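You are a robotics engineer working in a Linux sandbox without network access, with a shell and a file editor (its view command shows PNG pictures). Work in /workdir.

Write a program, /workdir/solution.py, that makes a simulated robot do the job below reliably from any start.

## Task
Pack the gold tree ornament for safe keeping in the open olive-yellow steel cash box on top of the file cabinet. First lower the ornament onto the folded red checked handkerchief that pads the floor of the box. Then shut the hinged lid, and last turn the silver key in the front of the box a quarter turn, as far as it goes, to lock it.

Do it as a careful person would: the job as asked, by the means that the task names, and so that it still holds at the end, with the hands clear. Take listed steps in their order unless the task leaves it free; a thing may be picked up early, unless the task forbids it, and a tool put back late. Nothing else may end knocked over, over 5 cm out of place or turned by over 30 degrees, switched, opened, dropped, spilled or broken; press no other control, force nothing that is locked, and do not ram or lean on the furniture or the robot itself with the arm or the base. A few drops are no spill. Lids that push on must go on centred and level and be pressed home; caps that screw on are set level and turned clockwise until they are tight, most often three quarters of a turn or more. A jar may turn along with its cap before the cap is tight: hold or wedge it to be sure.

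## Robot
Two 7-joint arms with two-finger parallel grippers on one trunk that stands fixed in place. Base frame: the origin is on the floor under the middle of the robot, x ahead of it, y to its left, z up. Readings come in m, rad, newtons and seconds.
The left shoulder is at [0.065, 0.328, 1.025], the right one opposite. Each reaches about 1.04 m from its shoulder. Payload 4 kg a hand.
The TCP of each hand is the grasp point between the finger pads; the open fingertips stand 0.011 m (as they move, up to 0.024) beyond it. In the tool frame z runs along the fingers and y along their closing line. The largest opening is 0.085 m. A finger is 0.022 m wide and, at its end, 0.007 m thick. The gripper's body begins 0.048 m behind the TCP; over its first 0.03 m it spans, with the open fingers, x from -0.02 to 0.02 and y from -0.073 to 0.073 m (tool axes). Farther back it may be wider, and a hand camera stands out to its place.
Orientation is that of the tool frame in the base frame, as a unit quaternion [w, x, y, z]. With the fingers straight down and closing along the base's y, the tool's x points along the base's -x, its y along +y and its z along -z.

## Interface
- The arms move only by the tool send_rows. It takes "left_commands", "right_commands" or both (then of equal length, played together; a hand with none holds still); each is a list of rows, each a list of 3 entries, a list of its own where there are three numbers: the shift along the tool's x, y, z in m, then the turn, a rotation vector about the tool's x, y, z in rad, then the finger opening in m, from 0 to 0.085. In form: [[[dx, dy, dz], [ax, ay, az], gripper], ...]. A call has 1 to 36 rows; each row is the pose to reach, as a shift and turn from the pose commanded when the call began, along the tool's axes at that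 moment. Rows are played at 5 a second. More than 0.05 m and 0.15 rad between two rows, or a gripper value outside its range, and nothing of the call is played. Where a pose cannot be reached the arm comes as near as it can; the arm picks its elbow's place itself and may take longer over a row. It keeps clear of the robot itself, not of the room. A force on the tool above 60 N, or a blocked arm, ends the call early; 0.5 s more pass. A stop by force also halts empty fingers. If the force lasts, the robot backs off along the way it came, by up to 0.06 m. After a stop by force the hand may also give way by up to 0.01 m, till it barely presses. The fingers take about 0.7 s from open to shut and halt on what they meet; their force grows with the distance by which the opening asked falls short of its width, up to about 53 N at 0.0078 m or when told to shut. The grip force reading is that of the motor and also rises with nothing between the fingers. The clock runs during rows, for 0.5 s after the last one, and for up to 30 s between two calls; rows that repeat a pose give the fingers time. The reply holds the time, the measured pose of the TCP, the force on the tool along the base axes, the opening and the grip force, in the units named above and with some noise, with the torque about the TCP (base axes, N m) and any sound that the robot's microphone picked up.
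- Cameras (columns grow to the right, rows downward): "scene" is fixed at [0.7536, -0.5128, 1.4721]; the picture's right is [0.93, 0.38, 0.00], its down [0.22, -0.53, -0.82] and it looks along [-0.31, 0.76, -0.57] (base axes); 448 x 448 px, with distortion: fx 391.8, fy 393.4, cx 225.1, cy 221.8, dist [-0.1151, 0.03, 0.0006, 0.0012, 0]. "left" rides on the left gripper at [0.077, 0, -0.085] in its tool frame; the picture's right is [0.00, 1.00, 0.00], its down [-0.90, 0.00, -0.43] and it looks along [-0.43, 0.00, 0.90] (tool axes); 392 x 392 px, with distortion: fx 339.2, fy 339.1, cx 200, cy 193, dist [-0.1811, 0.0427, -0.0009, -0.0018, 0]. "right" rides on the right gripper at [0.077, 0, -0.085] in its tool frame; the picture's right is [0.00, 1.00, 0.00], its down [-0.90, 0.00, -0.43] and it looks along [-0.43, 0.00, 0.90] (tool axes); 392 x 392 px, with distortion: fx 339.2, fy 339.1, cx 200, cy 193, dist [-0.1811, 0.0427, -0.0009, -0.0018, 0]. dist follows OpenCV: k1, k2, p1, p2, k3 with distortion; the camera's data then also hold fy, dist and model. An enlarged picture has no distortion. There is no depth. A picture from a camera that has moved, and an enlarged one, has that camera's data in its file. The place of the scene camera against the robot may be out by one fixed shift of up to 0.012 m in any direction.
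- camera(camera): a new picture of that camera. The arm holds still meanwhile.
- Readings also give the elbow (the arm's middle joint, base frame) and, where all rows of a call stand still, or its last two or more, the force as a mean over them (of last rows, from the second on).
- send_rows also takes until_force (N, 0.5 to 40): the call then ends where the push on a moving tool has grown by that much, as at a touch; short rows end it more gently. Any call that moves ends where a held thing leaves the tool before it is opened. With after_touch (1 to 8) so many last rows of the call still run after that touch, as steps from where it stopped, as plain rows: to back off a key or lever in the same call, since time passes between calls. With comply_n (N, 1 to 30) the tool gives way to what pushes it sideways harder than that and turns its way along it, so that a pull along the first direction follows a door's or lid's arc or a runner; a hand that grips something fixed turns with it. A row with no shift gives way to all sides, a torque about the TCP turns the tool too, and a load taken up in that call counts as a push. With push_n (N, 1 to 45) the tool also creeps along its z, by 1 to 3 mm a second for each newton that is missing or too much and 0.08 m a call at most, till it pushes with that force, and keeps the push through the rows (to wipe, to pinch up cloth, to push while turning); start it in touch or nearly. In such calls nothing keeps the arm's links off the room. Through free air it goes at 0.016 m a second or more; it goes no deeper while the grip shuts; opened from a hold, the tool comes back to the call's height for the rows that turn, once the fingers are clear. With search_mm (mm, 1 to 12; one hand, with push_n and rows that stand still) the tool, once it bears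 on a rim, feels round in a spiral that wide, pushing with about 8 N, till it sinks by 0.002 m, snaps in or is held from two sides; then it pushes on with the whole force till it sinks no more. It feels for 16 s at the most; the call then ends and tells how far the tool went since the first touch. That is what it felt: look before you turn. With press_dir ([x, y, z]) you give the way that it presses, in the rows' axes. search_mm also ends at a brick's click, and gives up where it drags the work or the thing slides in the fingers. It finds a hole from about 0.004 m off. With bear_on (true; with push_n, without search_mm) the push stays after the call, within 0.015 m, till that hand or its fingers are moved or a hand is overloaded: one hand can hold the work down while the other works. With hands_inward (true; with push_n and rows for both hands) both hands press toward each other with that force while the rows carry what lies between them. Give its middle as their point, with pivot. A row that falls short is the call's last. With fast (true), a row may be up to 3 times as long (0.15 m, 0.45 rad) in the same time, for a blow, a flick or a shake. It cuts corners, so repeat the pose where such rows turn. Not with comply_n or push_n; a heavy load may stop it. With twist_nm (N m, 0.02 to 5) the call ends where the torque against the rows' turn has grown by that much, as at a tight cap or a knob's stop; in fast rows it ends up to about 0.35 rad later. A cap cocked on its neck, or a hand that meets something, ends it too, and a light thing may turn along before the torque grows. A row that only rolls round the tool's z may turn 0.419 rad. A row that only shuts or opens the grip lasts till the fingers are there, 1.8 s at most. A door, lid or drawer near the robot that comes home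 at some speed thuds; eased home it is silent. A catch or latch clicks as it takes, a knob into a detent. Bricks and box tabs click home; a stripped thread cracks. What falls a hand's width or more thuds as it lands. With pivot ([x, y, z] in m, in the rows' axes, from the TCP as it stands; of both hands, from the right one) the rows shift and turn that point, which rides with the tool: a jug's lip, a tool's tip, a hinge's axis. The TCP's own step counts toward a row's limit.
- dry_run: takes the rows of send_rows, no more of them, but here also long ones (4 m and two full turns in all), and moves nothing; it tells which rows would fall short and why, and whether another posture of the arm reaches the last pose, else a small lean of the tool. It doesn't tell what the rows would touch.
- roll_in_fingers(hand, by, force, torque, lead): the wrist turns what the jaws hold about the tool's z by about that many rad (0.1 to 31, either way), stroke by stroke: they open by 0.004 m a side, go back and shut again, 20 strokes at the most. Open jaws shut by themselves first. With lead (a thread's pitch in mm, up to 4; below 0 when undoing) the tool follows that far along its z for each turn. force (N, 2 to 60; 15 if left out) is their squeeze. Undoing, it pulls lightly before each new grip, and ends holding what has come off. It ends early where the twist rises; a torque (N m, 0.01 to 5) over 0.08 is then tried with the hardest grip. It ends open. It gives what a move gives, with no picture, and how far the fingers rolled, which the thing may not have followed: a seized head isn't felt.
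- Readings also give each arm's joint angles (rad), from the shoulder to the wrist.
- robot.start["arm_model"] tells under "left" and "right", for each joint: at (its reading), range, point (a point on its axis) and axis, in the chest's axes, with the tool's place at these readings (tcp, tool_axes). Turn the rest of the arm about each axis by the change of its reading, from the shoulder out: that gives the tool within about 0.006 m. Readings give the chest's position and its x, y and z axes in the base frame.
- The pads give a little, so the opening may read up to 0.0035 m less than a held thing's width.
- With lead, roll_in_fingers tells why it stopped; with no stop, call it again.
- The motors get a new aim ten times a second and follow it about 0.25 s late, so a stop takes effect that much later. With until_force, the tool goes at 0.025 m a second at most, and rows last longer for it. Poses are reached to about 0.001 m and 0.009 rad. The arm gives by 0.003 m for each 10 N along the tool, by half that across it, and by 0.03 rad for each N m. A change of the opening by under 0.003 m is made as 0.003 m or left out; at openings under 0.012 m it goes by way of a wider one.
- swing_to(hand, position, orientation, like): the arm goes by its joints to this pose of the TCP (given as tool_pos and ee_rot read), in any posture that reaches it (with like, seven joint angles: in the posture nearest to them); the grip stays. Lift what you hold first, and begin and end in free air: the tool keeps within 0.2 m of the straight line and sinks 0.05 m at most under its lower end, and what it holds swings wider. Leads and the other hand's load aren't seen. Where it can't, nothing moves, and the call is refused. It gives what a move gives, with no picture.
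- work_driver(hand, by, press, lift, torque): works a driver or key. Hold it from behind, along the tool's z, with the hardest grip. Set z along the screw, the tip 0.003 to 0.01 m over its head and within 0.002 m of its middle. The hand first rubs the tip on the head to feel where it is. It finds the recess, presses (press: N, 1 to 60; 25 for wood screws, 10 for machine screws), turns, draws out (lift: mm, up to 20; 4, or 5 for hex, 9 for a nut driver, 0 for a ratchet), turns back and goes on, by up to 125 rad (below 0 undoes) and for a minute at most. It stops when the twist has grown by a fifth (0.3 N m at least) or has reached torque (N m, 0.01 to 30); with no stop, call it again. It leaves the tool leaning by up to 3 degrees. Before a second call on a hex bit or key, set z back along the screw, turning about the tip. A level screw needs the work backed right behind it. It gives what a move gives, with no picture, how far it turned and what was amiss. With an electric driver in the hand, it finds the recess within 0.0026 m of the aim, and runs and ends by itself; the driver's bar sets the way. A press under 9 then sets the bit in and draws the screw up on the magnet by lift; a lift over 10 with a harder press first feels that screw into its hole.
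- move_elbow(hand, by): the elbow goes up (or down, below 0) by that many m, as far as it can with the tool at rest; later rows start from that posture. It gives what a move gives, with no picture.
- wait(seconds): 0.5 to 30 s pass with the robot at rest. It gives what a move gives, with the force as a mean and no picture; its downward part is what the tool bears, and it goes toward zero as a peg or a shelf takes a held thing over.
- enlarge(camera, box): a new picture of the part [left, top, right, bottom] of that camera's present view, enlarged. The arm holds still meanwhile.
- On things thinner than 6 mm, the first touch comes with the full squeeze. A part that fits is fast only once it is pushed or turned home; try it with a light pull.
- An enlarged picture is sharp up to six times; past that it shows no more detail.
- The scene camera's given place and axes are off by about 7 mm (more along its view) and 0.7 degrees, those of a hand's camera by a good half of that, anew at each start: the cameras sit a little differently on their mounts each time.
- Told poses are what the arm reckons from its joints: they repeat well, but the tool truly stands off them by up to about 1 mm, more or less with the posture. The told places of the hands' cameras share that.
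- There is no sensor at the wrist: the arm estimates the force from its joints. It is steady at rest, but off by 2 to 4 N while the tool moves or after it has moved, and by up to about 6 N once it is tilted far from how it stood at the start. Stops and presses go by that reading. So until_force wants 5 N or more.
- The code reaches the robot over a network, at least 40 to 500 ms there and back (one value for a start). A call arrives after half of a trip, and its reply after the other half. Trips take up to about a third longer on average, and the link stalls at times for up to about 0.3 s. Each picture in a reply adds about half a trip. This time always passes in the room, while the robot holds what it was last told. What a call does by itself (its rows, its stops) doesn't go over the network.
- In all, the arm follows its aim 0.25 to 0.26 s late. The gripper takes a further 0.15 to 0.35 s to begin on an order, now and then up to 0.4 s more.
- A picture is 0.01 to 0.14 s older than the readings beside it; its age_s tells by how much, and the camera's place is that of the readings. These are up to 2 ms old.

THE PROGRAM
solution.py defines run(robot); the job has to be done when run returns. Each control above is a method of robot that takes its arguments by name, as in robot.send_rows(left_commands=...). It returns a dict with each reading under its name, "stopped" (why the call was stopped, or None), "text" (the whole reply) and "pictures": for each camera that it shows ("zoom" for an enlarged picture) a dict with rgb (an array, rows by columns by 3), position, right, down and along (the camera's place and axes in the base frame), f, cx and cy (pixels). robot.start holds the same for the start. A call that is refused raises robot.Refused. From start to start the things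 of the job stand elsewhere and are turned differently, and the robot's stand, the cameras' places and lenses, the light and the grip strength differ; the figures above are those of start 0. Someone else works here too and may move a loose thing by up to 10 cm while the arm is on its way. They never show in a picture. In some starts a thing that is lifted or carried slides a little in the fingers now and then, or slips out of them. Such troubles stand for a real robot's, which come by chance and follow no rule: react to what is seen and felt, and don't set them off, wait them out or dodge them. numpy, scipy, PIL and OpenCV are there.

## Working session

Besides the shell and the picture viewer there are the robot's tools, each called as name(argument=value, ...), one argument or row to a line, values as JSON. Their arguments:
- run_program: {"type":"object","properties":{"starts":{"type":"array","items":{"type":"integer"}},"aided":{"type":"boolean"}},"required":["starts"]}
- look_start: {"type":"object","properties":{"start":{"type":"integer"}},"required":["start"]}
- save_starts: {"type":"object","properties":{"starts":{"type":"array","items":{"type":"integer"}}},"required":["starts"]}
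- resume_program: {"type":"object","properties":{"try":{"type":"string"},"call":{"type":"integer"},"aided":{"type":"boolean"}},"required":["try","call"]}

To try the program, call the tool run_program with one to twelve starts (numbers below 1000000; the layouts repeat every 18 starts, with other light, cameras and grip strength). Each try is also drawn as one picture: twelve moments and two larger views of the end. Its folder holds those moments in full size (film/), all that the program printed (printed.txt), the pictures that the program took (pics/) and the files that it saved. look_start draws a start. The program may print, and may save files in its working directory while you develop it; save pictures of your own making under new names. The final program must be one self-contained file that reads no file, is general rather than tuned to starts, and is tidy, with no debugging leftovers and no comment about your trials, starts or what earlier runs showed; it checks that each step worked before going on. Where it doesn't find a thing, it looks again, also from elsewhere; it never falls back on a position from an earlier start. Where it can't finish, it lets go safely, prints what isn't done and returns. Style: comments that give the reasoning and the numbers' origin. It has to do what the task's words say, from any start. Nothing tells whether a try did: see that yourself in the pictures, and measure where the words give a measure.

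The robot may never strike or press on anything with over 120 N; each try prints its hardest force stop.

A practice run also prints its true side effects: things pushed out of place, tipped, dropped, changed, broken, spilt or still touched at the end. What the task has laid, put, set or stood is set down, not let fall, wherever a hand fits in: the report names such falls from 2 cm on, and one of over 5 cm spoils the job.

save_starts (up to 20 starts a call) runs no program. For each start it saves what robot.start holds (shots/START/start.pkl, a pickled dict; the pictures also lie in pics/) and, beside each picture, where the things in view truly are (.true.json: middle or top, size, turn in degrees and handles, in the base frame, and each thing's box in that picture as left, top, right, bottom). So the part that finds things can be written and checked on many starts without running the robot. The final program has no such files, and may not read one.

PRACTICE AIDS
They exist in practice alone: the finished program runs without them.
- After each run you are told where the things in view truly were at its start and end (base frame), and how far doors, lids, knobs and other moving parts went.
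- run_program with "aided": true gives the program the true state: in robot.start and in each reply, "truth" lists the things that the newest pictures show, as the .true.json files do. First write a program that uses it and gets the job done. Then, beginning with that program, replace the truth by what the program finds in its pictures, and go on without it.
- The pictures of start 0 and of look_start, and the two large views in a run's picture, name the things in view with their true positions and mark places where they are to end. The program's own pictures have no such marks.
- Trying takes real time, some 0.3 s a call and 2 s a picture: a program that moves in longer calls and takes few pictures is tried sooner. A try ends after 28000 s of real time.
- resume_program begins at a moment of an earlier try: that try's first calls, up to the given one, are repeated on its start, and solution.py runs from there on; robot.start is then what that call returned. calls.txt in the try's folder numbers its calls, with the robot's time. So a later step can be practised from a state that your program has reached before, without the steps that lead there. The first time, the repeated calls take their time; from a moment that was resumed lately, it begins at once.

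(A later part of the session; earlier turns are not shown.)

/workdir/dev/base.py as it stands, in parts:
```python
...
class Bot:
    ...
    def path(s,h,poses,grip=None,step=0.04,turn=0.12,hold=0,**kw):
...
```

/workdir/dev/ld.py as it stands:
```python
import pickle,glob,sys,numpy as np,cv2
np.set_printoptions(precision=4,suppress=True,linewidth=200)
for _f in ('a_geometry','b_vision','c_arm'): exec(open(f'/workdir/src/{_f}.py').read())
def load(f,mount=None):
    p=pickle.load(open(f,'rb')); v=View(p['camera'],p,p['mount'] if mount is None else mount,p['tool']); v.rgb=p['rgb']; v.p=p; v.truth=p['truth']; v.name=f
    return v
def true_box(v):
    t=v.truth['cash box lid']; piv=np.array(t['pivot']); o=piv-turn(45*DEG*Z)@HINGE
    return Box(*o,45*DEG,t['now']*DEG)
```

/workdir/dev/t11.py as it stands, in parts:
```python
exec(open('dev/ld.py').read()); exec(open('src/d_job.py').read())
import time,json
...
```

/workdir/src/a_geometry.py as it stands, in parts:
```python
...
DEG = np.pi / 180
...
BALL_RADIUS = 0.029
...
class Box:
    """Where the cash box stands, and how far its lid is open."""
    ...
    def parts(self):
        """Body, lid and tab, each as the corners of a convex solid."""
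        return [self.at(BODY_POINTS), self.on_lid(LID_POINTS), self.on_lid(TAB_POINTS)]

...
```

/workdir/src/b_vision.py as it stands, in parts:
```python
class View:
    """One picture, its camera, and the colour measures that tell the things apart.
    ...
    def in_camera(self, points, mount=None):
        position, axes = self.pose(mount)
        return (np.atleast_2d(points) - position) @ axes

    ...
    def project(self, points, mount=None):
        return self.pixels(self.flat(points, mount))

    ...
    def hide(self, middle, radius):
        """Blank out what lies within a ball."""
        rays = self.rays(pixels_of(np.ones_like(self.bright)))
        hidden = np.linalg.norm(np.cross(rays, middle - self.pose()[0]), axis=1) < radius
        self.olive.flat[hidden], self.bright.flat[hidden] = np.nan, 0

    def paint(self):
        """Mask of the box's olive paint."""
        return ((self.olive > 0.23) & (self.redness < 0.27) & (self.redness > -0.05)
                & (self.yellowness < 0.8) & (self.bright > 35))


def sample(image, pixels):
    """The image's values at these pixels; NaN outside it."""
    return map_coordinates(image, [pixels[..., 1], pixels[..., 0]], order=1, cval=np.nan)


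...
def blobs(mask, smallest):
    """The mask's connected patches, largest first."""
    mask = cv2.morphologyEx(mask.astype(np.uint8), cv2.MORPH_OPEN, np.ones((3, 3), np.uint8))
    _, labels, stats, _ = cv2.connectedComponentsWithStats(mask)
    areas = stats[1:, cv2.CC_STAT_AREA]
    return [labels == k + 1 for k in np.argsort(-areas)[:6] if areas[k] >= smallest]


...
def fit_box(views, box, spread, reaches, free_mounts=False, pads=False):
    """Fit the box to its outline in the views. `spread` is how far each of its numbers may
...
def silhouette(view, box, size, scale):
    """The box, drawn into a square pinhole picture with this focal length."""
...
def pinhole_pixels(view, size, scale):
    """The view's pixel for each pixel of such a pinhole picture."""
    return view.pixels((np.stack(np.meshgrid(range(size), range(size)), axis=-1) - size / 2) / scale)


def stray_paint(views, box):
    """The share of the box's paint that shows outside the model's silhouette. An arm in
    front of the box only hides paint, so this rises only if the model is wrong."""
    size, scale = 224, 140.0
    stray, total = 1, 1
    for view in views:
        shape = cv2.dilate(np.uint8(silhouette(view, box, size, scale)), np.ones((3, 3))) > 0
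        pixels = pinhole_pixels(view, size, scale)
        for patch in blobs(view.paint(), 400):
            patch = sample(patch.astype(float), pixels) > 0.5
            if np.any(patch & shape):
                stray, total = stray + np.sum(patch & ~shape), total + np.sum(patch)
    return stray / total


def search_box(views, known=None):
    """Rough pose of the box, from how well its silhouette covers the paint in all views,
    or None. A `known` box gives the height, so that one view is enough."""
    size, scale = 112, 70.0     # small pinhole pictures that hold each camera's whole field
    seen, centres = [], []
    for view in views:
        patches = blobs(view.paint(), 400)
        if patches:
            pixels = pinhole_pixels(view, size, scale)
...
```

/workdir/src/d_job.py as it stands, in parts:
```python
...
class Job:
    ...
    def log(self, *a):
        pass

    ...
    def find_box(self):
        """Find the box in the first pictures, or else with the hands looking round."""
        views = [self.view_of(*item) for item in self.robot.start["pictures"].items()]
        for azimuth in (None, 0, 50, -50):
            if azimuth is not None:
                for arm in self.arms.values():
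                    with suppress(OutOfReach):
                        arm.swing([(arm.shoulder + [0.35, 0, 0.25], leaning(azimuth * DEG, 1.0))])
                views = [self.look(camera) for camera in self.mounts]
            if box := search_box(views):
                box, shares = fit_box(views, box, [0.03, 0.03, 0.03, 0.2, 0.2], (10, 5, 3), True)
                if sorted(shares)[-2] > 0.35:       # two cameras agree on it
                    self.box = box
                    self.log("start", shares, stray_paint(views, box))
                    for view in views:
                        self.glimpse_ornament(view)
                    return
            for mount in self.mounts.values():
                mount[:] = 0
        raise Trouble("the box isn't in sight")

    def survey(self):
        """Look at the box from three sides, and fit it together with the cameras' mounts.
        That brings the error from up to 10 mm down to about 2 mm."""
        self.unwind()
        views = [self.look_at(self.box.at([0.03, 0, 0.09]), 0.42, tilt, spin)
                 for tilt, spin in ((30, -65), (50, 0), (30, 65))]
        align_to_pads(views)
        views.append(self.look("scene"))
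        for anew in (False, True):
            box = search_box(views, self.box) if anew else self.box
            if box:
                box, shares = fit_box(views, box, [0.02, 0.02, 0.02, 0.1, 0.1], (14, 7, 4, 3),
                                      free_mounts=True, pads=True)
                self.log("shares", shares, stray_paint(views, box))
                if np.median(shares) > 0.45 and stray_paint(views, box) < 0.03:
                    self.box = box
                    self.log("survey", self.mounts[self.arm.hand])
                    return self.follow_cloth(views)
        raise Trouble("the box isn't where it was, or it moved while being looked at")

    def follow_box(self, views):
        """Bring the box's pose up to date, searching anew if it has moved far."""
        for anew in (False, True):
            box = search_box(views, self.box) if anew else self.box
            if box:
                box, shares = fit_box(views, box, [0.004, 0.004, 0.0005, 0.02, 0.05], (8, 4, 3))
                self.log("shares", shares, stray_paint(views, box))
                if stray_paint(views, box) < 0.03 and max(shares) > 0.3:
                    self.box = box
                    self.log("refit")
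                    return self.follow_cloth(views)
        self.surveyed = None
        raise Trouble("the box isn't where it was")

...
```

View /workdir/runs/022_start36/film.png

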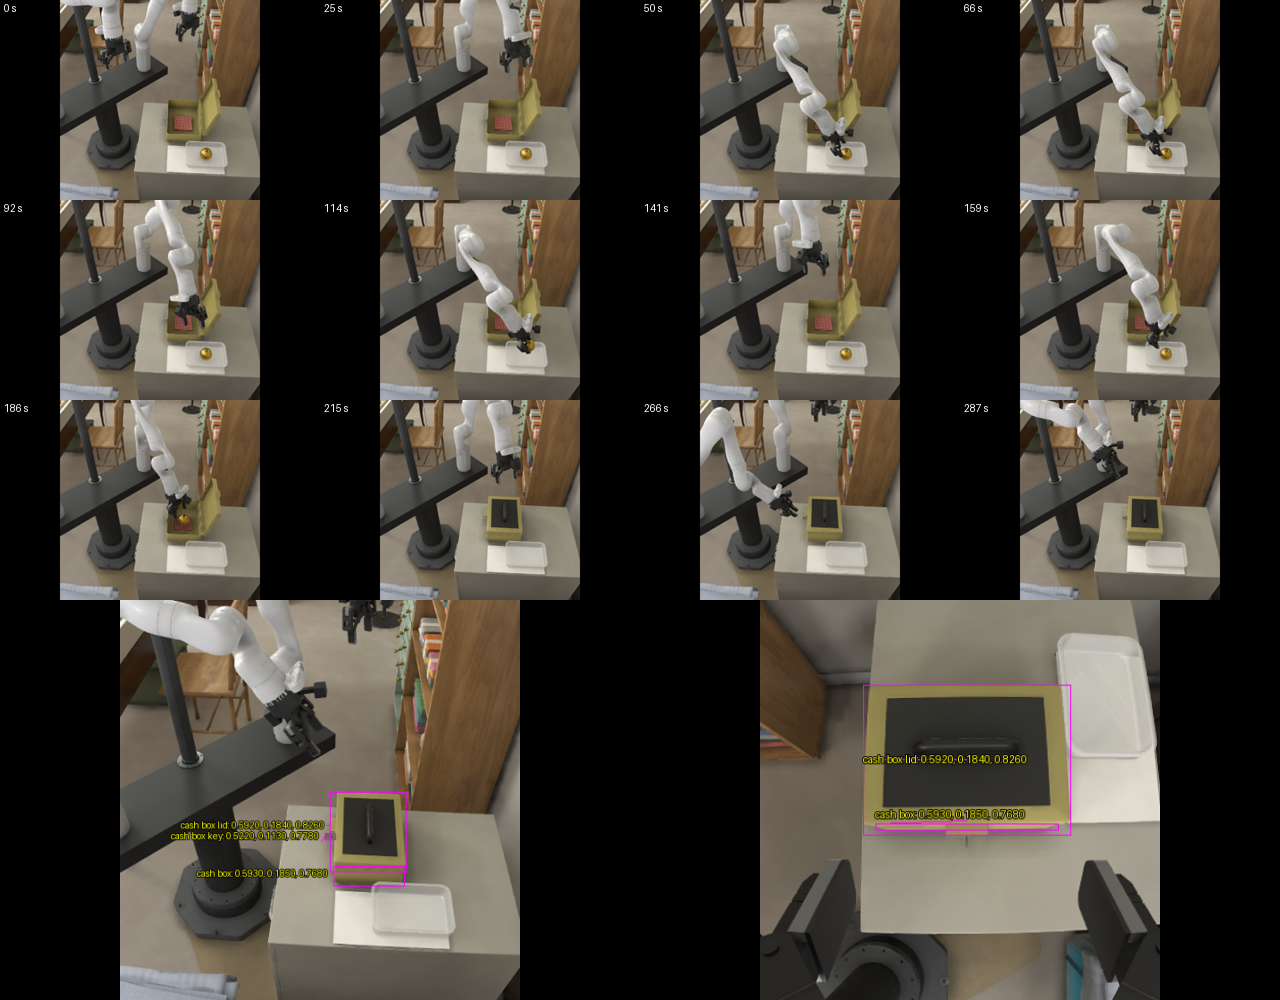

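```bash
cd /workdir && cat dev/show.py; cat > dev/t30.py <<'E'
import sys,pickle,numpy as np,cv2
sys.path.insert(0,'/workdir')
exec(open('/workdir/src/a_geometry.py').read()+open('/workdir/src/b_vision.py').read())
out=[]
for f in sys.argv[2:]:
    p=pickle.load(open(f,'rb')); v=View(p['camera'],p,p['mount'],p['tool']); box=Box(*p['box'])
    if p['tool'] is not None and 'hide' in sys.argv[1]:
        v.hide(p['tool'][0]+p['tool'][1]@np.array([0,0,0.002]),BALL_RADIUS+0.008)
    im=p['rgb'].copy(); m=im.copy()
    for patch in blobs(v.paint(),400): m[patch]=(255,0,255)
    for part in box.parts():
        px=v.project(part); h=cv2.convexHull(np.int32(px)); cv2.polylines(m,[h],True,(0,255,0),1)
    print(f,stray_paint([v],box))
    out.append(cv2.resize(np.hstack([im,m]),(1000,500)))
cv2.imwrite(sys.argv[1],np.vstack(out)[...,::-1])
E
python3 dev/t30.py /tmp/hide.png runs/022_start36/14_left.pkl runs/022_start36/15_scene.pkl
```

```text
exec(open('dev/ld.py').read())
from PIL import Image
out,cols=sys.argv[1],int(sys.argv[2]); ims=[]
for f in sys.argv[3:]:
    p=pickle.load(open(f,'rb')); im=cv2.resize(p['rgb'],(392,392)).copy(); cv2.putText(im,f[5:].replace('.pkl',''),(3,12),0,0.4,(255,0,255),1); ims.append(im)
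while len(ims)%cols: ims.append(0*ims[0])
Image.fromarray(np.vstack([np.hstack(ims[i:i+cols]) for i in range(0,len(ims),cols)])).save(out)
runs/022_start36/14_left.pkl 0.09210526315789473
runs/022_start36/15_scene.pkl 0.002577319587628866
```

View /tmp/hide.png

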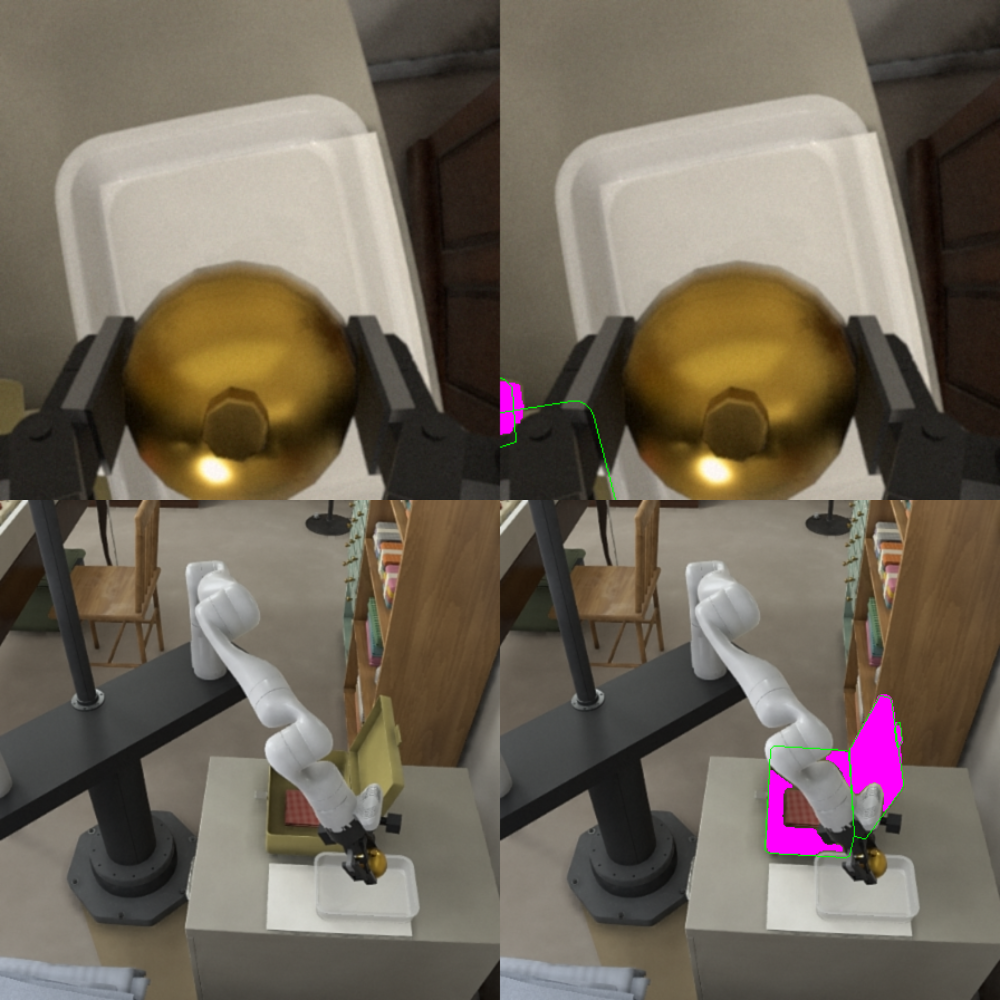

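```bash
cd /workdir && python3 - <<'E'
s=open('src/b_vision.py').read()
old='''    """The share of the box's paint that shows outside the model's silhouette. An arm in
    front of the box only hides paint, so this rises only if the model is wrong."""
    size, scale = 224, 140.0
    stray, total = 1, 1
    for view in views:
        shape = cv2.dilate(np.uint8(silhouette(view, box, size, scale)), np.ones((3, 3))) > 0
'''
new='''    """The share of the box's paint that shows over 4 mm outside the model's silhouette. An
    arm in front of the box only hides paint, so this rises only if the model is wrong."""
    size, scale = 224, 140.0
    stray, total = 1, 1
    for view in views:
        nearest = np.linalg.norm(view.in_camera(np.vstack(box.parts())), axis=1).min()
        shape = cv2.dilate(np.uint8(silhouette(view, box, size, scale)), None,
                           iterations=int(0.004 * scale / nearest) + 1) > 0
'''
assert old in s
open('src/b_vision.py','w').write(s.replace(old,new))
E
python3 dev/t30.py /tmp/hide.png runs/022_start36/14_left.pkl runs/022_start36/15_scene.pkl runs/022_start36/27_left.pkl; grep -n -B3 'shares.* 0.0[1-9]' runs/022_start21/log.txt
cat > dev/t31.py <<'E'
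# sensitivity of follow_box acceptance: start from displaced boxes on recorded pairs
import sys,pickle,glob,numpy as np,cv2,re
exec(open('/workdir/src/a_geometry.py').read()+open('/workdir/src/b_vision.py').read())
rng=np.random.default_rng(0)
def load(f):
    p=pickle.load(open(f,'rb')); return p,View(p['camera'],p,p['mount'].copy(),p['tool'])
for d in sorted(glob.glob('runs/022_start*'))[:12]:
    fs=sorted(glob.glob(d+'/*.pkl'))
    for a,b in zip(fs,fs[1:]):
        pa,va=load(a); pb,vb=load(b)
        if pa['step']!='pack' or pb['step']!='pack' or pb['camera']!='scene': continue
        va.hide(pa['tool'][0]+pa['tool'][1]@np.array([0,0,0.004]),BALL_RADIUS+0.008)
        true=Box(*pa['box']); res=[]
        for mag in (0,0.01,0.02,0.05,0.1):
            ang=rng.uniform(0,7); box0=replace(true,x=true.x+mag*np.cos(ang),y=true.y+mag*np.sin(ang))
            views=[va,vb]; r=None
            for anew in (False,True):
                box=search_box(views,box0) if anew else box0
                if box:
                    box,sh=fit_box(views,box,[0.004,0.004,0.0005,0.02,0.05],(8,4,3))
                    if stray_paint(views,box)<0.03 and max(sh)>0.3: r=box;break
            res.append('fail' if r is None else '%s%.1f'%('*' if anew else '',np.linalg.norm(r.origin-true.origin)*1e3))
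        print(a[5:],res,flush=True)
E
time python3 dev/t31.py
```

```text
runs/022_start36/14_left.pkl 0.006578947368421052
runs/022_start36/15_scene.pkl 0.002577319587628866
runs/022_start36/27_left.pkl 0.006134969325153374
44-      TRUE ball [0.841,0.134,0.847] tilt 0 hinge [0.678,0.268,0.803] [-0.71,0.71] lid 105.0 key 90.0
45-   pic 14_left
46-   pic 15_scene
47:shares (0.067 0.730) 0.021
022_start101/14_left.pkl ['1.5', '1.2', '4.6', 'fail', 'fail']
022_start101/16_left.pkl ['0.9', '1.0', '2.6', '45.2', '*0.9']
022_start103/14_left.pkl ['1.0', '2.0', '4.3', '*8.6', '*8.6']
022_start103/16_left.pkl ['0.8', '0.8', '10.2', '*0.7', '*0.7']
022_start21/14_left.pkl ['2.0', '2.7', '3.6', 'fail', 'fail']
022_start21/16_left.pkl ['1.3', '1.0', '16.5', '*2.2', '*2.2']
022_start36/14_left.pkl ['0.6', '0.7', '3.8', 'fail', 'fail']
022_start36/27_left.pkl ['0.6', '0.4', '5.6', 'fail', 'fail']
022_start36/40_left.pkl ['1.2', '2.5', '*7.0', '*7.0', '*7.0']
022_start36/42_left.pkl ['1.1', '1.5', '2.6', '*1.2', '*1.2']
022_start39/14_left.pkl ['2.6', '1.1', '3.6', 'fail', 'fail']
022_start39/16_left.pkl ['3.2', '3.4', '3.2', '*9.4', '*9.4']
022_start54/14_left.pkl ['0.6', '1.3', '8.6', '*6.4', '*6.4']
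022_start54/16_left.pkl ['0.8', '1.2', '5.3', '*1.2', '*1.2']
022_start74/14_left.pkl ['2.7', '3.2', '2.3', '*3.0', '*3.0']
022_start74/16_left.pkl ['1.3', '2.8', '*3.3', '*3.3', '*3.3']
022_start77/14_left.pkl ['0.7', '3.2', 'fail', 'fail', 'fail']
022_start77/16_left.pkl ['1.8', '2.8', '2.8', '*2.4', '*2.4']
022_start81/14_left.pkl ['2.3', '2.6', '2.8', 'fail', 'fail']
022_start81/16_left.pkl ['1.2', '1.3', '1.4', '*1.1', '*1.1']
022_start82/14_left.pkl ['1.4', '9.8', '10.1', 'fail', 'fail']
022_start82/16_left.pkl ['0.3', '0.3', '0.3', '*0.2', '*0.2']
022_start83/20_left.pkl ['0.6', '1.0', '3.2', 'fail', 'fail']
022_start83/22_left.pkl ['0.8', '0.8', '9.8', '*0.8', '*0.8']
022_start85/14_left.pkl ['1.6', '1.0', '1.6', 'fail', 'fail']
022_start85/16_left.pkl ['1.0', '1.2', '2.2', '49.5', '*2.4']
real	0m30.998s
user	0m30.977s
sys	0m0.736s
```

```bash
cd /workdir && python3 - <<'E'
s=open('src/b_vision.py').read()
i=s.index('def stray_paint'); j=s.index('def search_box')
new='''def stray_paint(view, box):
    """The share of the box's paint that shows over 4 mm outside the model's silhouette. An
    arm in front of the box only hides paint, so this rises only if the model is wrong."""
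    size, scale = 224, 140.0
    nearest = np.linalg.norm(view.in_camera(np.vstack(box.parts())), axis=1).min()
    shape = cv2.dilate(np.uint8(silhouette(view, box, size, scale)), None,
                       iterations=int(0.004 * scale / nearest) + 1) > 0
    pixels = pinhole_pixels(view, size, scale)
    patches = [sample(patch.astype(float), pixels) > 0.5 for patch in blobs(view.paint(), 400)]
    paint = sum(patch for patch in patches if np.any(patch & shape))
    return np.sum(paint * ~shape) / max(np.sum(paint), 500)     # a sliver counts for little


def covers_paint(views, box):
    """Whether the model accounts for the paint in every view, all but a fringe of blur."""
    return max(stray_paint(view, box) for view in views) < 0.03


'''
open('/tmp/b_vision_new.py','w').write(s[:i]+new+s[j:])
E
sed -e "s#/workdir/src/b_vision.py#/tmp/b_vision_new.py#; s/stray_paint(views,box)<0.03/covers_paint(views,box)/" dev/t31.py > dev/t32.py; python3 dev/t32.py > /tmp/t32.txt &
cat > dev/t33.py <<'E'
# per-view stray share on all recorded views, with the box as fitted afterwards
import sys,pickle,glob,numpy as np,cv2,re
exec(open('/workdir/src/a_geometry.py').read()+open('/tmp/b_vision_new.py').read())
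def load(f):
    p=pickle.load(open(f,'rb')); return p,View(p['camera'],p,p['mount'].copy(),p['tool'])
R=[]
for d in sorted(glob.glob('runs/02[2]_start*')+glob.glob('runs/01[79]_start*')):
    fs=sorted(glob.glob(d+'/*.pkl'))
    P=[pickle.load(open(f,'rb')) for f in fs]
    for k in range(8,len(fs)-2):
        if P[k]['camera']=='scene' and P[k-1]['camera']!='scene' and P[k+1]['box'] is not None:
            box=Box(*P[k+1]['box'])
            for q in (k-1,k):
                p=P[q]; v=View(p['camera'],p,p['mount'].copy(),p['tool'])
                if P[k]['step']=='pack' and P[k-1]['step']=='pack':
                    t=P[k-1]['tool']; v.hide(t[0]+t[1]@np.array([0,0,0.004]),BALL_RADIUS+0.008)
                R.append((stray_paint(v,box),fs[q][5:],p['step'],P[k]['step'],round(box.lid/DEG),p['truth']['cash box lid']['now']))
R=[r for r in R if abs(r[4]-r[5])<5]
R.sort(reverse=True); print(len(R))
for r in R[:25]: print(r)
E
python3 dev/t33.py; wait; cat /tmp/t32.txt
```

```text
600
(np.float64(0.0009178522257916476), '022_start54/26_right.pkl', 'look_at', 'survey', 0, -0.0)
(np.float64(0.0), '022_start85/31_scene.pkl', 'face_box', 'face_box', 1, -0.0)
(np.float64(0.0), '022_start85/30_right.pkl', 'look_at', 'face_box', 1, -0.0)
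(np.float64(0.0), '022_start85/29_scene.pkl', 'face_box', 'face_box', 1, -0.0)
(np.float64(0.0), '022_start85/28_right.pkl', 'look_at', 'face_box', 1, -0.0)
(np.float64(0.0), '022_start85/27_scene.pkl', 'survey', 'survey', 0, -0.0)
(np.float64(0.0), '022_start85/26_right.pkl', 'look_at', 'survey', 0, -0.0)
(np.float64(0.0), '022_start85/23_scene.pkl', 'face_box', 'face_box', 1, -0.0)
(np.float64(0.0), '022_start85/22_left.pkl', 'look_at', 'face_box', 1, -0.0)
(np.float64(0.0), '022_start85/19_scene.pkl', 'face_box', 'face_box', 105, 105.0)
(np.float64(0.0), '022_start85/18_left.pkl', 'look_at', 'face_box', 105, 105.0)
(np.float64(0.0), '022_start85/17_scene.pkl', 'pack', 'pack', 105, 105.0)
(np.float64(0.0), '022_start85/16_left.pkl', 'pack', 'pack', 105, 105.0)
(np.float64(0.0), '022_start85/15_scene.pkl', 'pack', 'pack', 106, 105.0)
(np.float64(0.0), '022_start85/14_left.pkl', 'pack', 'pack', 106, 105.0)
(np.float64(0.0), '022_start85/10_scene.pkl', 'locate_ornament', 'locate_ornament', 106, 105.0)
(np.float64(0.0), '022_start85/09_left.pkl', 'look_at', 'locate_ornament', 106, 105.0)
(np.float64(0.0), '022_start83/37_scene.pkl', 'face_box', 'face_box', 1, -0.0)
(np.float64(0.0), '022_start83/36_right.pkl', 'look_at', 'face_box', 1, -0.0)
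(np.float64(0.0), '022_start83/35_scene.pkl', 'face_box', 'face_box', 1, -0.0)
(np.float64(0.0), '022_start83/34_right.pkl', 'look_at', 'face_box', 1, -0.0)
(np.float64(0.0), '022_start83/33_scene.pkl', 'survey', 'survey', 1, -0.0)
(np.float64(0.0), '022_start83/32_right.pkl', 'look_at', 'survey', 1, -0.0)
(np.float64(0.0), '022_start83/29_scene.pkl', 'face_box', 'face_box', 1, -0.0)
(np.float64(0.0), '022_start83/28_left.pkl', 'look_at', 'face_box', 1, -0.0)
022_start101/14_left.pkl ['1.5', '1.2', '4.6', 'fail', 'fail']
022_start101/16_left.pkl ['0.9', '1.0', '2.6', '*0.9', '*0.9']
022_start103/14_left.pkl ['1.0', '2.0', '4.3', '*8.6', '*8.6']
022_start103/16_left.pkl ['0.8', '0.8', '10.2', '*0.7', '*0.7']
022_start21/14_left.pkl ['2.0', '2.7', '3.6', 'fail', 'fail']
022_start21/16_left.pkl ['1.3', '1.0', '16.5', '*2.2', '*2.2']
022_start36/14_left.pkl ['0.6', '0.7', '3.8', 'fail', 'fail']
022_start36/27_left.pkl ['0.6', '0.4', '5.6', 'fail', 'fail']
022_start36/40_left.pkl ['1.2', '2.5', '*7.0', '*7.0', '*7.0']
022_start36/42_left.pkl ['1.1', '1.5', '2.6', '*1.2', '*1.2']
022_start39/14_left.pkl ['2.6', '1.1', '3.6', 'fail', 'fail']
022_start39/16_left.pkl ['3.2', '3.4', '3.2', '*9.4', '*9.4']
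022_start54/14_left.pkl ['0.6', '1.3', '8.6', '*6.4', '*6.4']
022_start54/16_left.pkl ['0.8', '1.2', '5.3', '*1.2', '*1.2']
022_start74/14_left.pkl ['2.7', '3.2', '2.3', '*3.0', '*3.0']
022_start74/16_left.pkl ['1.3', '2.8', '*3.3', '*3.3', '*3.3']
022_start77/14_left.pkl ['0.7', '3.2', 'fail', 'fail', 'fail']
022_start77/16_left.pkl ['1.8', '2.8', '2.8', '*2.4', '*2.4']
022_start81/14_left.pkl ['2.3', '2.6', '2.8', 'fail', 'fail']
022_start81/16_left.pkl ['1.2', '1.3', '1.4', '*1.1', '*1.1']
022_start82/14_left.pkl ['1.4', '9.8', '10.1', 'fail', 'fail']
022_start82/16_left.pkl ['0.3', '0.3', '0.3', '*0.2', '*0.2']
022_start83/20_left.pkl ['0.6', '1.0', '3.2', 'fail', 'fail']
022_start83/22_left.pkl ['0.8', '0.8', '9.8', '*0.8', '*0.8']
022_start85/14_left.pkl ['1.6', '1.0', '1.6', 'fail', 'fail']
022_start85/16_left.pkl ['1.0', '1.2', '2.2', '*2.4', '*2.4']
```

```bash
cd /workdir && sed -i 's/for view in views) < 0.03/for view in views) < 0.02/' /tmp/b_vision_new.py && cp /tmp/b_vision_new.py src/b_vision.py && python3 - <<'E'
s=open('src/d_job.py').read()
s=s.replace('self.log("start", shares, stray_paint(views, box))','self.log("start", shares)')
s=s.replace('self.log("shares", shares, stray_paint(views, box))','self.log("shares", shares, max(stray_paint(v, box) for v in views))')
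s=s.replace('if np.median(shares) > 0.45 and stray_paint(views, box) < 0.03:','if np.median(shares) > 0.45 and covers_paint(views, box):')
s=s.replace('if stray_paint(views, box) < 0.03 and max(shares) > 0.3:','if max(shares) > 0.3 and covers_paint(views, box):')
open('src/d_job.py','w').write(s)
E
grep -n 'stray_paint\|covers_paint' src/*.py; grep -v '^      TRUE' runs/022_start83/log.txt | sed -n 20,110p | cut -c1-190
```

```text
src/b_vision.py:244:def stray_paint(view, box):
src/b_vision.py:257:def covers_paint(views, box):
src/b_vision.py:259:    return max(stray_paint(view, box) for view in views) < 0.02
src/d_job.py:249:                self.log("shares", shares, max(stray_paint(v, box) for v in views))
src/d_job.py:250:                if np.median(shares) > 0.45 and covers_paint(views, box):
src/d_job.py:262:                self.log("shares", shares, max(stray_paint(v, box) for v in views))
src/d_job.py:263:                if max(shares) > 0.3 and covers_paint(views, box):
   pic 08_left
   send_ l t36 F [-0.6, 0.1, -0.1] T [0.01, -0.13, 0.02] w 0.0853 0 q [0.2,0.9,-0.2,0.9,0.3,0.8,0.9] ez 1.28
   pic 09_left
ball [0.8939 0.1200 0.7759] ERR [-3.1, 0.0, 5.9]
ball [0.8948 0.1176 0.7757] ERR [-2.2, -2.4, 5.7]
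   pic 10_scene
shares (0.908 0.792 0.699) 0.001
refit ERR hinge [-1.2, -0.6, -0.9] yaw 0.12 lid 0.49
tray tray [0.8977 0.1206] 45
ball [0.8957 0.1190 0.7731] ERR [-1.3, -1.0, 3.1]
plans 5 (1.000 (30 45 0 12 5 -24)) (1.000 (40 30 0 12 25 -34))
   send_ l t45 F [-0.9, -0.9, -0.1] T [0.09, -0.27, -0.03] w 0.0725 0 q [0.4,1.1,0.1,0.8,0.2,0.8,0.2] ez 1.23
   pic 11_left
ball [0.8957 0.1181 0.7753] ERR [-1.3, -1.9, 5.3]
   send_ l t48 F [-0.6, 1.6, 0.0] T [-0.11, -0.17, 0.07] w 0.0725 0 q [0.4,1.2,0.1,0.7,0.2,0.8,0.2] ez 1.19
   pic 12_left
ball [0.9401 0.1510 0.7744] ERR [-1.9, -2.0, 4.4]
TROUBLE the ornament has moved
   send_ l t50 F [-0.6, 1.6, 0.1] T [-0.09, -0.19, 0.06] w 0.0725 0 q [0.4,1.2,0.1,0.7,0.2,0.8,0.2] ez 1.19
   send_ l t52 F [-0.3, 0.1, -0.6] T [0.08, -0.27, -0.07] w 0.0725 0 q [0.4,1.0,0.1,0.8,0.2,0.8,0.2] ez 1.24
   pic 13_scene
   send_ l t55 F [-2.2, -0.4, -0.3] T [0.0, -0.29, -0.06] w 0.0853 0 q [0.8,1.0,0.7,1.1,0.1,0.5,-0.9] ez 1.26
   pic 14_left
   send_ l t59 F [0.1, -0.2, -0.3] T [-0.01, -0.13, 0.01] w 0.0853 0 q [0.2,1.0,-0.3,0.6,0.3,1.0,0.9] ez 1.24
   pic 15_left
ball [0.9394 0.1518 0.7756] ERR [-2.6, -1.2, 5.6]
ball [0.9400 0.1509 0.7755] ERR [-2.0, -2.1, 5.5]
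   pic 16_scene
shares (0.600 0.793 0.589) 0.000
refit ERR hinge [-0.3, 1.1, -1.0] yaw 0.23 lid 0.43
tray tray [0.8972 0.1198] 45
ball [0.9401 0.1515 0.7747] ERR [-1.9, -1.5, 4.7]
plans 2 (0.536 (50 30 0 7 28 -64)) (0.583 (40 45 -5 12 18 -34))
   send_ l t68 F [-0.8, 0.4, -0.1] T [-0.08, -0.13, -0.08] w 0.0725 0 q [0.7,1.3,0.6,0.8,0.3,0.7,-0.8] ez 1.15
   pic 17_left
ball [0.9401 0.1510 0.7749] ERR [-1.9, -2.0, 4.9]
   send_ l t71 F [-1.0, 0.5, -1.0] T [-0.13, -0.19, 0.02] w 0.0725 0 q [0.6,1.4,0.6,0.6,0.3,0.8,-0.7] ez 1.11
   pic 18_left
ball [0.9406 0.1511 0.7746] ERR [-1.4, -1.9, 4.6]
   send_ l t74 F [-1.9, -0.5, 0.1] T [-0.18, -0.21, 0.05] w 0.0725 0 q [0.5,1.5,0.6,0.2,0.2,0.9,-0.7] ez 1.03
   pic 19_left
ball [0.9416 0.1510 0.7748] ERR [-0.4, -2.0, 4.8]
ball [0.9412 0.1517 0.7734] ERR [-0.8, -1.3, 3.4]
   send_ l t76 F [-1.9, -0.3, 0.2] T [-0.19, -0.21, 0.04] w 0.0605 24 q [0.5,1.5,0.6,0.2,0.2,0.9,-0.7] ez 1.03
   send_ l t78 F [-1.2, 2.3, -1.3] T [-0.3, -0.3, -0.27] w 0.0605 23 q [0.5,1.4,0.5,0.2,0.2,1.0,-0.6] ez 1.08
   pic 20_left
   pic 21_scene
shares (0.000 0.574) 0.001
refit ERR hinge [-0.4, 0.5, -1.0] yaw 0.21 lid 0.29
   send_ l t86 F [0.9, 0.0, -0.3] T [-0.04, -0.07, 0.14] w 0.0605 23 q [0.0,0.9,0.3,1.6,1.7,-1.0,-0.3] ez 1.29
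   pic 22_left
   pic 23_scene
shares (0.959 0.756) 0.000
refit ERR hinge [-0.9, 0.0, -1.3] yaw 0.23 lid 0.65
   send_ l t88 F [0.9, 0.0, -0.3] T [-0.07, -0.08, 0.13] w 0.0605 23 q [0.0,0.9,0.3,1.6,1.7,-1.0,-0.3] ez 1.29
   send_ l t91 F [1.3, 0.7, -1.9] T [-0.16, -0.11, 0.05] w 0.0605 24 q [0.0,1.0,0.2,1.6,1.6,-1.0,-0.2] ez 1.25
   send_ l t92 F [0.6, 0.8, 0.6] T [0.04, -0.11, 0.05] w 0.0605 23 q [-0.0,1.0,0.2,1.6,1.6,-1.0,-0.2] ez 1.25 stopped in row 4 (left hand): the force on the tool changed by as much as was as
lowered [0.0003 0.0004 0.0081]
   send_ l t95 F [1.1, 0.7, -0.7] T [0.05, -0.21, -0.04] w 0.0720 0 q [-0.0,1.0,0.2,1.6,1.6,-1.0,-0.2] ez 1.25
   send_ l t97 F [1.3, 0.6, -1.7] T [-0.03, -0.09, -0.22] w 0.0720 0 q [-0.1,0.9,0.3,1.7,1.7,-1.1,-0.2] ez 1.28
   send_ l t100 F [-1.1, 0.3, -2.2] T [-0.19, -0.42, -0.03] w 0.0848 0 q [1.0,0.7,1.4,1.5,2.2,-1.2,-2.5] ez 1.35
   pic 24_left
   pic 25_scene
shares (0.856 0.757) 0.000
refit ERR hinge [-0.5, 0.5, -1.2] yaw 0.25 lid 0.37
ball [0.6762 0.1828 0.7652] ERR [-0.8, -0.2, -9.8]
   send_ l t102 F [-1.6, -0.4, -0.8] T [0.08, -0.4, 0.01] w 0.0848 0 q [1.0,0.6,1.4,1.3,2.3,-1.3,-2.5] ez 1.36
   pic 26_left
   pic 27_scene
shares (0.799 0.750) 0.000
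refit ERR hinge [0.0, 0.3, -1.0] yaw 0.35 lid 0.18
ball [0.6763 0.1825 0.7643] ERR [-0.7, -0.5, -10.7]
lid plans [-2.857 -2.857 -2.857 1 1 1 1 1 1]
   dry left hand would fall short: row 1, 2, 3, 4, 5, 6, 7, 8 (row 1: joint 7 at its end (1 is at the shoulder); short by 0.069 m and 0.436 rad; another post
fresh posture
   send_ l t104 F [-0.8, -0.8, -1.3] T [0.04, -0.29, 0.01] w 0.0680 0 q [1.0,0.6,1.4,1.3,2.3,-1.3,-2.6] ez 1.36
   swing l t116 F [0.1, -0.5, -0.4] T [0.04, -0.09, -0.02] w 0.0680 0 q [0.2,0.4,-0.0,1.3,0.0,1.1,0.0] ez 1.42
   send_ l t119 F [-0.6, 0.0, -0.4] T [-0.02, -0.08, -0.11] w 0.0680 0 q [0.2,0.9,0.3,0.5,0.0,1.6,-0.9] ez 1.28
   send_ l t122 F [-2.0, 0.8, -0.6] T [-0.22, -0.31, 0.05] w 0.0680 0 q [0.2,0.9,0.3,0.6,0.0,1.4,-0.9] ez 1.27
   send_ l t124 F [-2.0, 0.0, 0.9] T [-0.07, 0.0, 0.19] w 0.0500 20 q [0.2,0.9,0.3,0.6,0.0,1.4,-0.9] ez 1.27
   send_ l t130 F [0.0, 3.1, -2.3] T [-0.05, -0.24, -0.17] w 0.0500 19 q [1.1,0.9,0.6,1.6,0.4,0.8,-1.8] ez 1.29
   send_ l t132 F [-1.3, 0.3, -1.1] T [0.14, 0.05, 0.26] w 0.0500 19 q [1.1,1.0,0.6,1.6,0.4,0.7,-1.8] ez 1.27 heard: click stopped in row 10 (left hand): the force on the tool changed by as 
home [0.0001 0.0015 0.0031]
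   send_ l t134 F [-1.3, -0.3, -0.7] T [0.03, -0.25, -0.03] w 0.0689 0 q [1.1,0.9,0.6,1.6,0.4,0.7,-1.8] ez 1.27
   send_ l t136 F [-2.4, 0.1, -0.1] T [-0.05, -0.27, -0.27] w 0.0689 0 q [1.2,0.9,0.6,1.5,0.4,0.9,-1.8] ez 1.29
   send_ l t140 F [-1.1, -0.5, -0.2] T [-0.05, -0.22, 0.04] w 0.0853 0 q [-0.0,0.4,-0.4,1.4,0.2,0.9,-0.2] ez 1.41
   pic 28_left
   pic 29_scene
shares (0.906 0.771) 0.000
refit ERR hinge [-0.1, 0.6, -0.8] yaw 0.35 lid 1.23
   send_ l t141 F [-0.8, 0.7, -1.4] T [-0.11, -0.28, -0.05] w 0.0853 0 q [-0.0,0.4,-0.4,1.3,0.2,1.1,-0.1] ez 1.41
```

```bash
cd /workdir && grep -n -B12 -A4 '^lowered' runs/022_start82/log.txt | cut -c1-200; grep -h '^plans' runs/022_start82/log.txt
```

```text
49-   send_ l t67 F [-1.1, -1.3, -0.6] T [0.13, 0.11, 0.18] w 0.0593 16 q [-0.0,0.7,-0.3,1.7,0.3,0.2,0.7] ez 1.35
50-      TRUE ball [0.669,0.185,0.836] tilt 4 hinge [0.73,0.25,0.803] [-0.71,0.71] lid 105.0 key 90.0
51-   pic 16_left
52-   pic 17_scene
53-shares (0.918 1.127) 0.000
54-refit ERR hinge [0.1, -0.5, -0.9] yaw 0.37 lid 0.58
55-   send_ l t69 F [-1.7, -1.2, -0.2] T [0.16, -0.09, 0.2] w 0.0593 17 q [-0.0,0.7,-0.3,1.7,0.3,0.2,0.7] ez 1.35
56-      TRUE ball [0.67,0.184,0.836] tilt 4 hinge [0.73,0.25,0.803] [-0.71,0.71] lid 105.0 key 90.0
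57-   send_ l t72 F [-1.8, 0.6, 4.1] T [0.04, 0.04, 0.03] w 0.0585 16 q [0.0,0.8,-0.2,1.8,0.4,0.1,0.7] ez 1.32
58-      TRUE ball [0.672,0.184,0.775] tilt 4 hinge [0.73,0.25,0.803] [-0.71,0.71] lid 105.0 key 90.0
59-   send_ l t73 F [-1.3, -0.1, 2.6] T [0.19, -0.01, 0.05] w 0.0585 17 q [0.0,0.8,-0.2,1.8,0.4,0.1,0.7] ez 1.32 stopped in row 3 (left hand): the force on the tool changed by as much as was asked; th
60-      TRUE ball [0.673,0.184,0.775] tilt 3 hinge [0.73,0.25,0.803] [-0.71,0.71] lid 105.0 key 90.0
61:lowered [0.0008 -0.0001 0.0122]
62-   send_ l t76 F [-0.2, 0.4, -0.7] T [-0.2, 0.02, 0.05] w 0.0728 0 q [0.0,0.8,-0.2,1.8,0.4,0.1,0.7] ez 1.32
63-      TRUE ball [0.673,0.186,0.775] tilt 0 hinge [0.73,0.25,0.803] [-0.71,0.71] lid 105.0 key 90.0
64-   send_ l t78 F [-0.4, -0.1, -0.6] T [-0.03, -0.01, 0.17] w 0.0728 0 q [-0.1,0.7,-0.3,1.8,0.3,0.2,0.7] ez 1.36
65-   send_ l t81 F [-0.9, 0.0, 0.0] T [-0.08, 0.1, -0.02] w 0.0853 0 q [0.2,0.4,-0.1,1.5,0.1,0.9,-0.0] ez 1.42
plans 5 (1.000 (30 45 0 12 5 -24)) (1.000 (40 30 0 12 25 -34))
```

```bash
cd /workdir && sed -n 30,50p runs/022_start82/log.txt | cut -c1-200; echo; for d in runs/02[2]_* runs/01[79]_*; do echo $d $(grep -h '^plans' $d/log.txt | tail -1 | cut -c1-45) $(grep -h '^lowered' $d/log.txt) $(grep -B30 '^lowered' $d/log.txt | grep -o 'w 0.0[56][0-9]* [0-9]*' | cut -c3- | uniq | tr '\n' ','); done
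```

```text
ball [0.8920 0.1134 0.7737] ERR [-1.0, -1.6, 3.7]
plans 5 (1.000 (30 45 0 12 5 -24)) (1.000 (40 30 0 12 25 -34))
   send_ l t49 F [-0.7, -1.0, -1.0] T [0.31, -0.11, -0.02] w 0.0723 0 q [0.4,1.1,0.0,0.8,0.3,0.8,0.2] ez 1.23
   pic 11_left
ball [0.8919 0.1124 0.7761] ERR [-1.1, -2.6, 6.1]
   send_ l t52 F [-1.2, 0.2, 0.0] T [-0.14, 0.01, 0.21] w 0.0723 0 q [0.4,1.2,0.0,0.7,0.3,0.8,0.2] ez 1.19
   pic 12_left
ball [0.8926 0.1124 0.7760] ERR [-0.4, -2.6, 6.0]
   send_ l t55 F [-1.7, -0.7, 0.4] T [0.09, -0.09, 0.33] w 0.0723 0 q [0.3,1.3,0.0,0.5,0.2,0.8,0.2] ez 1.13
   pic 13_left
ball [0.8934 0.1119 0.7759] ERR [0.4, -3.1, 5.9]
ball [0.8929 0.1130 0.7738] ERR [-0.1, -2.0, 3.8]
   send_ l t58 F [-1.7, -0.6, 0.7] T [0.09, -0.08, 0.32] w 0.0593 16 q [0.3,1.3,0.0,0.5,0.2,0.8,0.2] ez 1.13
   send_ l t60 F [-1.7, -0.3, 0.5] T [0.26, -0.11, -0.07] w 0.0593 16 q [0.3,1.2,0.0,0.4,0.2,1.0,0.3] ez 1.16
      TRUE ball [0.894,0.116,0.838] tilt 3 hinge [0.73,0.25,0.803] [-0.71,0.71] lid 105.0 key 90.0
   pic 14_left
   pic 15_scene
shares (0.033 0.648) 0.001
refit ERR hinge [0.5, -1.0, -0.7] yaw 0.08 lid 0.61
   send_ l t67 F [-1.1, -1.3, -0.6] T [0.13, 0.11, 0.18] w 0.0593 16 q [-0.0,0.7,-0.3,1.7,0.3,0.2,0.7] ez 1.35
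      TRUE ball [0.669,0.185,0.836] tilt 4 hinge [0.73,0.25,0.803] [-0.71,0.71] lid 105.0 key 90.0

runs/022_start101 plans 5 (1.000 (30 45 -5 12 5 -24)) (1.000 (4 lowered [0.0001 -0.0003 0.0047] 0.0591 18,0.0591 17,0.0591 18,0.0591 17,
runs/022_start103 plans 5 (1.000 (30 45 0 12 4 -25)) (0.874 (30 lowered [-0.0003 -0.0003 0.0044] 0.0593 18,
runs/022_start21 plans 5 (1.000 (30 0 0 2 35 16)) (1.000 (20 3 lowered [0.0002 -0.0003 -0.0002] 0.0608 24,0.0600 19,0.0600 20,
runs/022_start36 plans 5 (0.990 (20 15 0 2 24 24)) (1.000 (30 lowered [0.0004 -0.0004 0.0002] 0.0612 30,
runs/022_start39 plans 5 (1.000 (30 0 0 2 36 17)) (1.000 (20 3 lowered [0.0001 0.0002 -0.0011] 0.0609 30,0.0609 31,
runs/022_start54 plans 5 (0.968 (30 0 0 2 44 43)) (0.963 (30 0 lowered [0.0003 -0.0003 0.0003] 0.0608 25,0.0608 24,0.0608 25,0.0608 26,
runs/022_start74 plans 5 (1.000 (0 0 0 2 -25 -29)) (1.000 (0 0 lowered [0.0001 -0.0000 0.0008] 0.0608 20,0.0608 21,0.05 ,0.0608 21,0.0608 20,
runs/022_start77 plans 5 (1.000 (0 0 0 2 -26 -22)) (1.000 (0 0 lowered [-0.0000 0.0001 0.0004] 0.0616 20,0.0616 21,
runs/022_start81 plans 5 (1.000 (10 0 0 2 -17 -21)) (1.000 (10 lowered [0.0001 0.0001 0.0002] 0.0612 34,0.0612 33,0.0612 34,
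runs/022_start82 plans 5 (1.000 (30 45 0 12 5 -24)) (1.000 (40 lowered [0.0008 -0.0001 0.0122] 0.0593 16,0.0593 17,0.0585 16,0.0585 17,
runs/022_start83 plans 2 (0.536 (50 30 0 7 28 -64)) (0.583 (40 lowered [0.0003 0.0004 0.0081] 0.0605 24,0.0605 23,0.0605 24,0.0605 23,
runs/022_start85 plans 5 (1.000 (30 30 -5 12 14 35)) (1.000 (3 lowered [0.0001 0.0001 0.0028] 0.0596 19,0.0588 17,0.0588 16,0.0588 17,
runs/017_start1 plans 5 (1.000 (0 0 0 2 -19 -21)) (1.000 (0 0 lowered [-0.0001 -0.0001 0.0022] 0.0611 23,0.0603 20,
runs/017_start12 plans 5 (1.000 (40 0 0 7 32 -28)) (0.909 (30 lowered [-0.0002 0.0001 0.0036] 0.0616 33,0.0616 32,0.0616 34,0.0616 33,
runs/017_start14 plans 5 (1.000 (10 0 0 2 -17 -18)) (1.000 (10 lowered [0.0007 -0.0004 -0.0001] 0.0608 25,0.0591 17,0.0588 16,
runs/017_start15 plans 5 (1.000 (10 0 0 2 -20 -22)) (1.000 (10 lowered [0.0010 -0.0005 0.0002] 0.0612 19,0.0612 20,0.0612 19,
runs/017_start16 plans 5 (1.000 (10 0 0 2 -24 -28)) (1.000 (10 lowered [0.0005 -0.0005 0.0015] 0.0607 25,0.0607 26,0.0607 25,
runs/017_start17 plans 5 (1.000 (0 -15 -5 12 -8 -8)) (1.000 (0 lowered [0.0010 0.0001 0.0000] 0.0608 31,0.0616 31,0.0616 32,0.0616 31,
runs/017_start20 plans 5 (0.797 (30 60 -5 12 70 71)) (0.711 (3 lowered [-0.0003 0.0001 0.0057] 0.0605 24,0.0596 19,0.0587 18,0.0587 17,0.0587 18,
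runs/017_start4 plans 5 (1.000 (40 -30 -5 12 40 -43)) (0.562 lowered [0.0008 0.0002 0.0031] 0.0593 17,0.0593 16,0.0593 17,
runs/017_start6 plans 5 (1.000 (0 0 0 2 -21 -24)) (1.000 (0 0 lowered [-0.0001 -0.0002 0.0007] 0.0612 25,0.0612 24,0.0612 25,
runs/017_start8 plans 5 (1.000 (10 0 0 2 -19 -19)) (1.000 (10 lowered [0.0005 -0.0003 -0.0004] 0.0607 18,
runs/017_start9 plans 5 (1.000 (10 0 0 2 -16 -21)) (1.000 (10 lowered [0.0002 0.0001 0.0003] 0.0612 23,0.0612 22,0.0612 23,
runs/019_start23 plans 5 (1.000 (0 0 0 2 -26 -31)) (1.000 (0 0 lowered [-0.0007 -0.0004 0.0018] 0.0611 25,0.0605 20,
runs/019_start25 plans 5 (1.000 (30 30 0 12 20 42)) (1.000 (30 lowered [0.0003 -0.0006 0.0029] 0.0596 18,0.0588 17,
runs/019_start28 plans 5 (1.000 (30 45 0 12 5 -24)) (0.988 (40 lowered [0.0004 -0.0003 0.0043] 0.0587 18,
runs/019_start29 plans 5 (1.000 (30 45 0 12 6 -23)) (1.000 (40 lowered [0.0007 0.0001 0.0059] 0.0592 19,0.0584 18,0.0584 17,0.0584 18,
runs/019_start31 plans 5 (1.000 (30 30 -5 12 15 35)) (1.000 (3 lowered [0.0009 -0.0003 0.0014] 0.0595 18,0.0595 19,
runs/019_start41 plans 5 (1.000 (0 0 0 2 -26 -22)) (1.000 (0 0 lowered [-0.0004 -0.0001 0.0017] 0.0617 28,0.0617 27,0.0617 28,0.0617 27,
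runs/019_start43 plans 5 (0.978 (20 45 0 7 -1 2)) (0.902 (20 4 lowered [0.0005 -0.0002 0.0033] 0.0598 17,
runs/019_start46 plans 5 (1.000 (30 45 -5 12 5 -24)) (1.000 (4 lowered [-0.0003 -0.0006 0.0023] 0.0588 19,0.05 ,0.0588 19,
runs/019_start47 plans 5 (0.982 (30 45 0 12 6 -23)) (1.000 (40 lowered [0.0001 -0.0006 0.0054] 0.0591 17,0.0584 21,0.0584 20,
runs/019_start49 plans 5 (0.903 (30 15 -5 12 22 25)) (0.607 (2 lowered [0.0001 -0.0003 0.0000] 0.0611 22,0.0611 21,0.0611 22,0.0611 21,
runs/019_start64 plans 5 (1.000 (30 45 0 12 5 -24)) (0.980 (40 lowered [0.0005 -0.0001 0.0061] 0.0593 18,0.0587 18,0.0583 18,0.0583 17,
runs/019_start65 plans 2 (0.771 (40 45 -5 12 7 -34)) (0.185 (5 lowered [0.0005 0.0003 0.0052] 0.0605 23,0.0605 22,0.0605 23,
```

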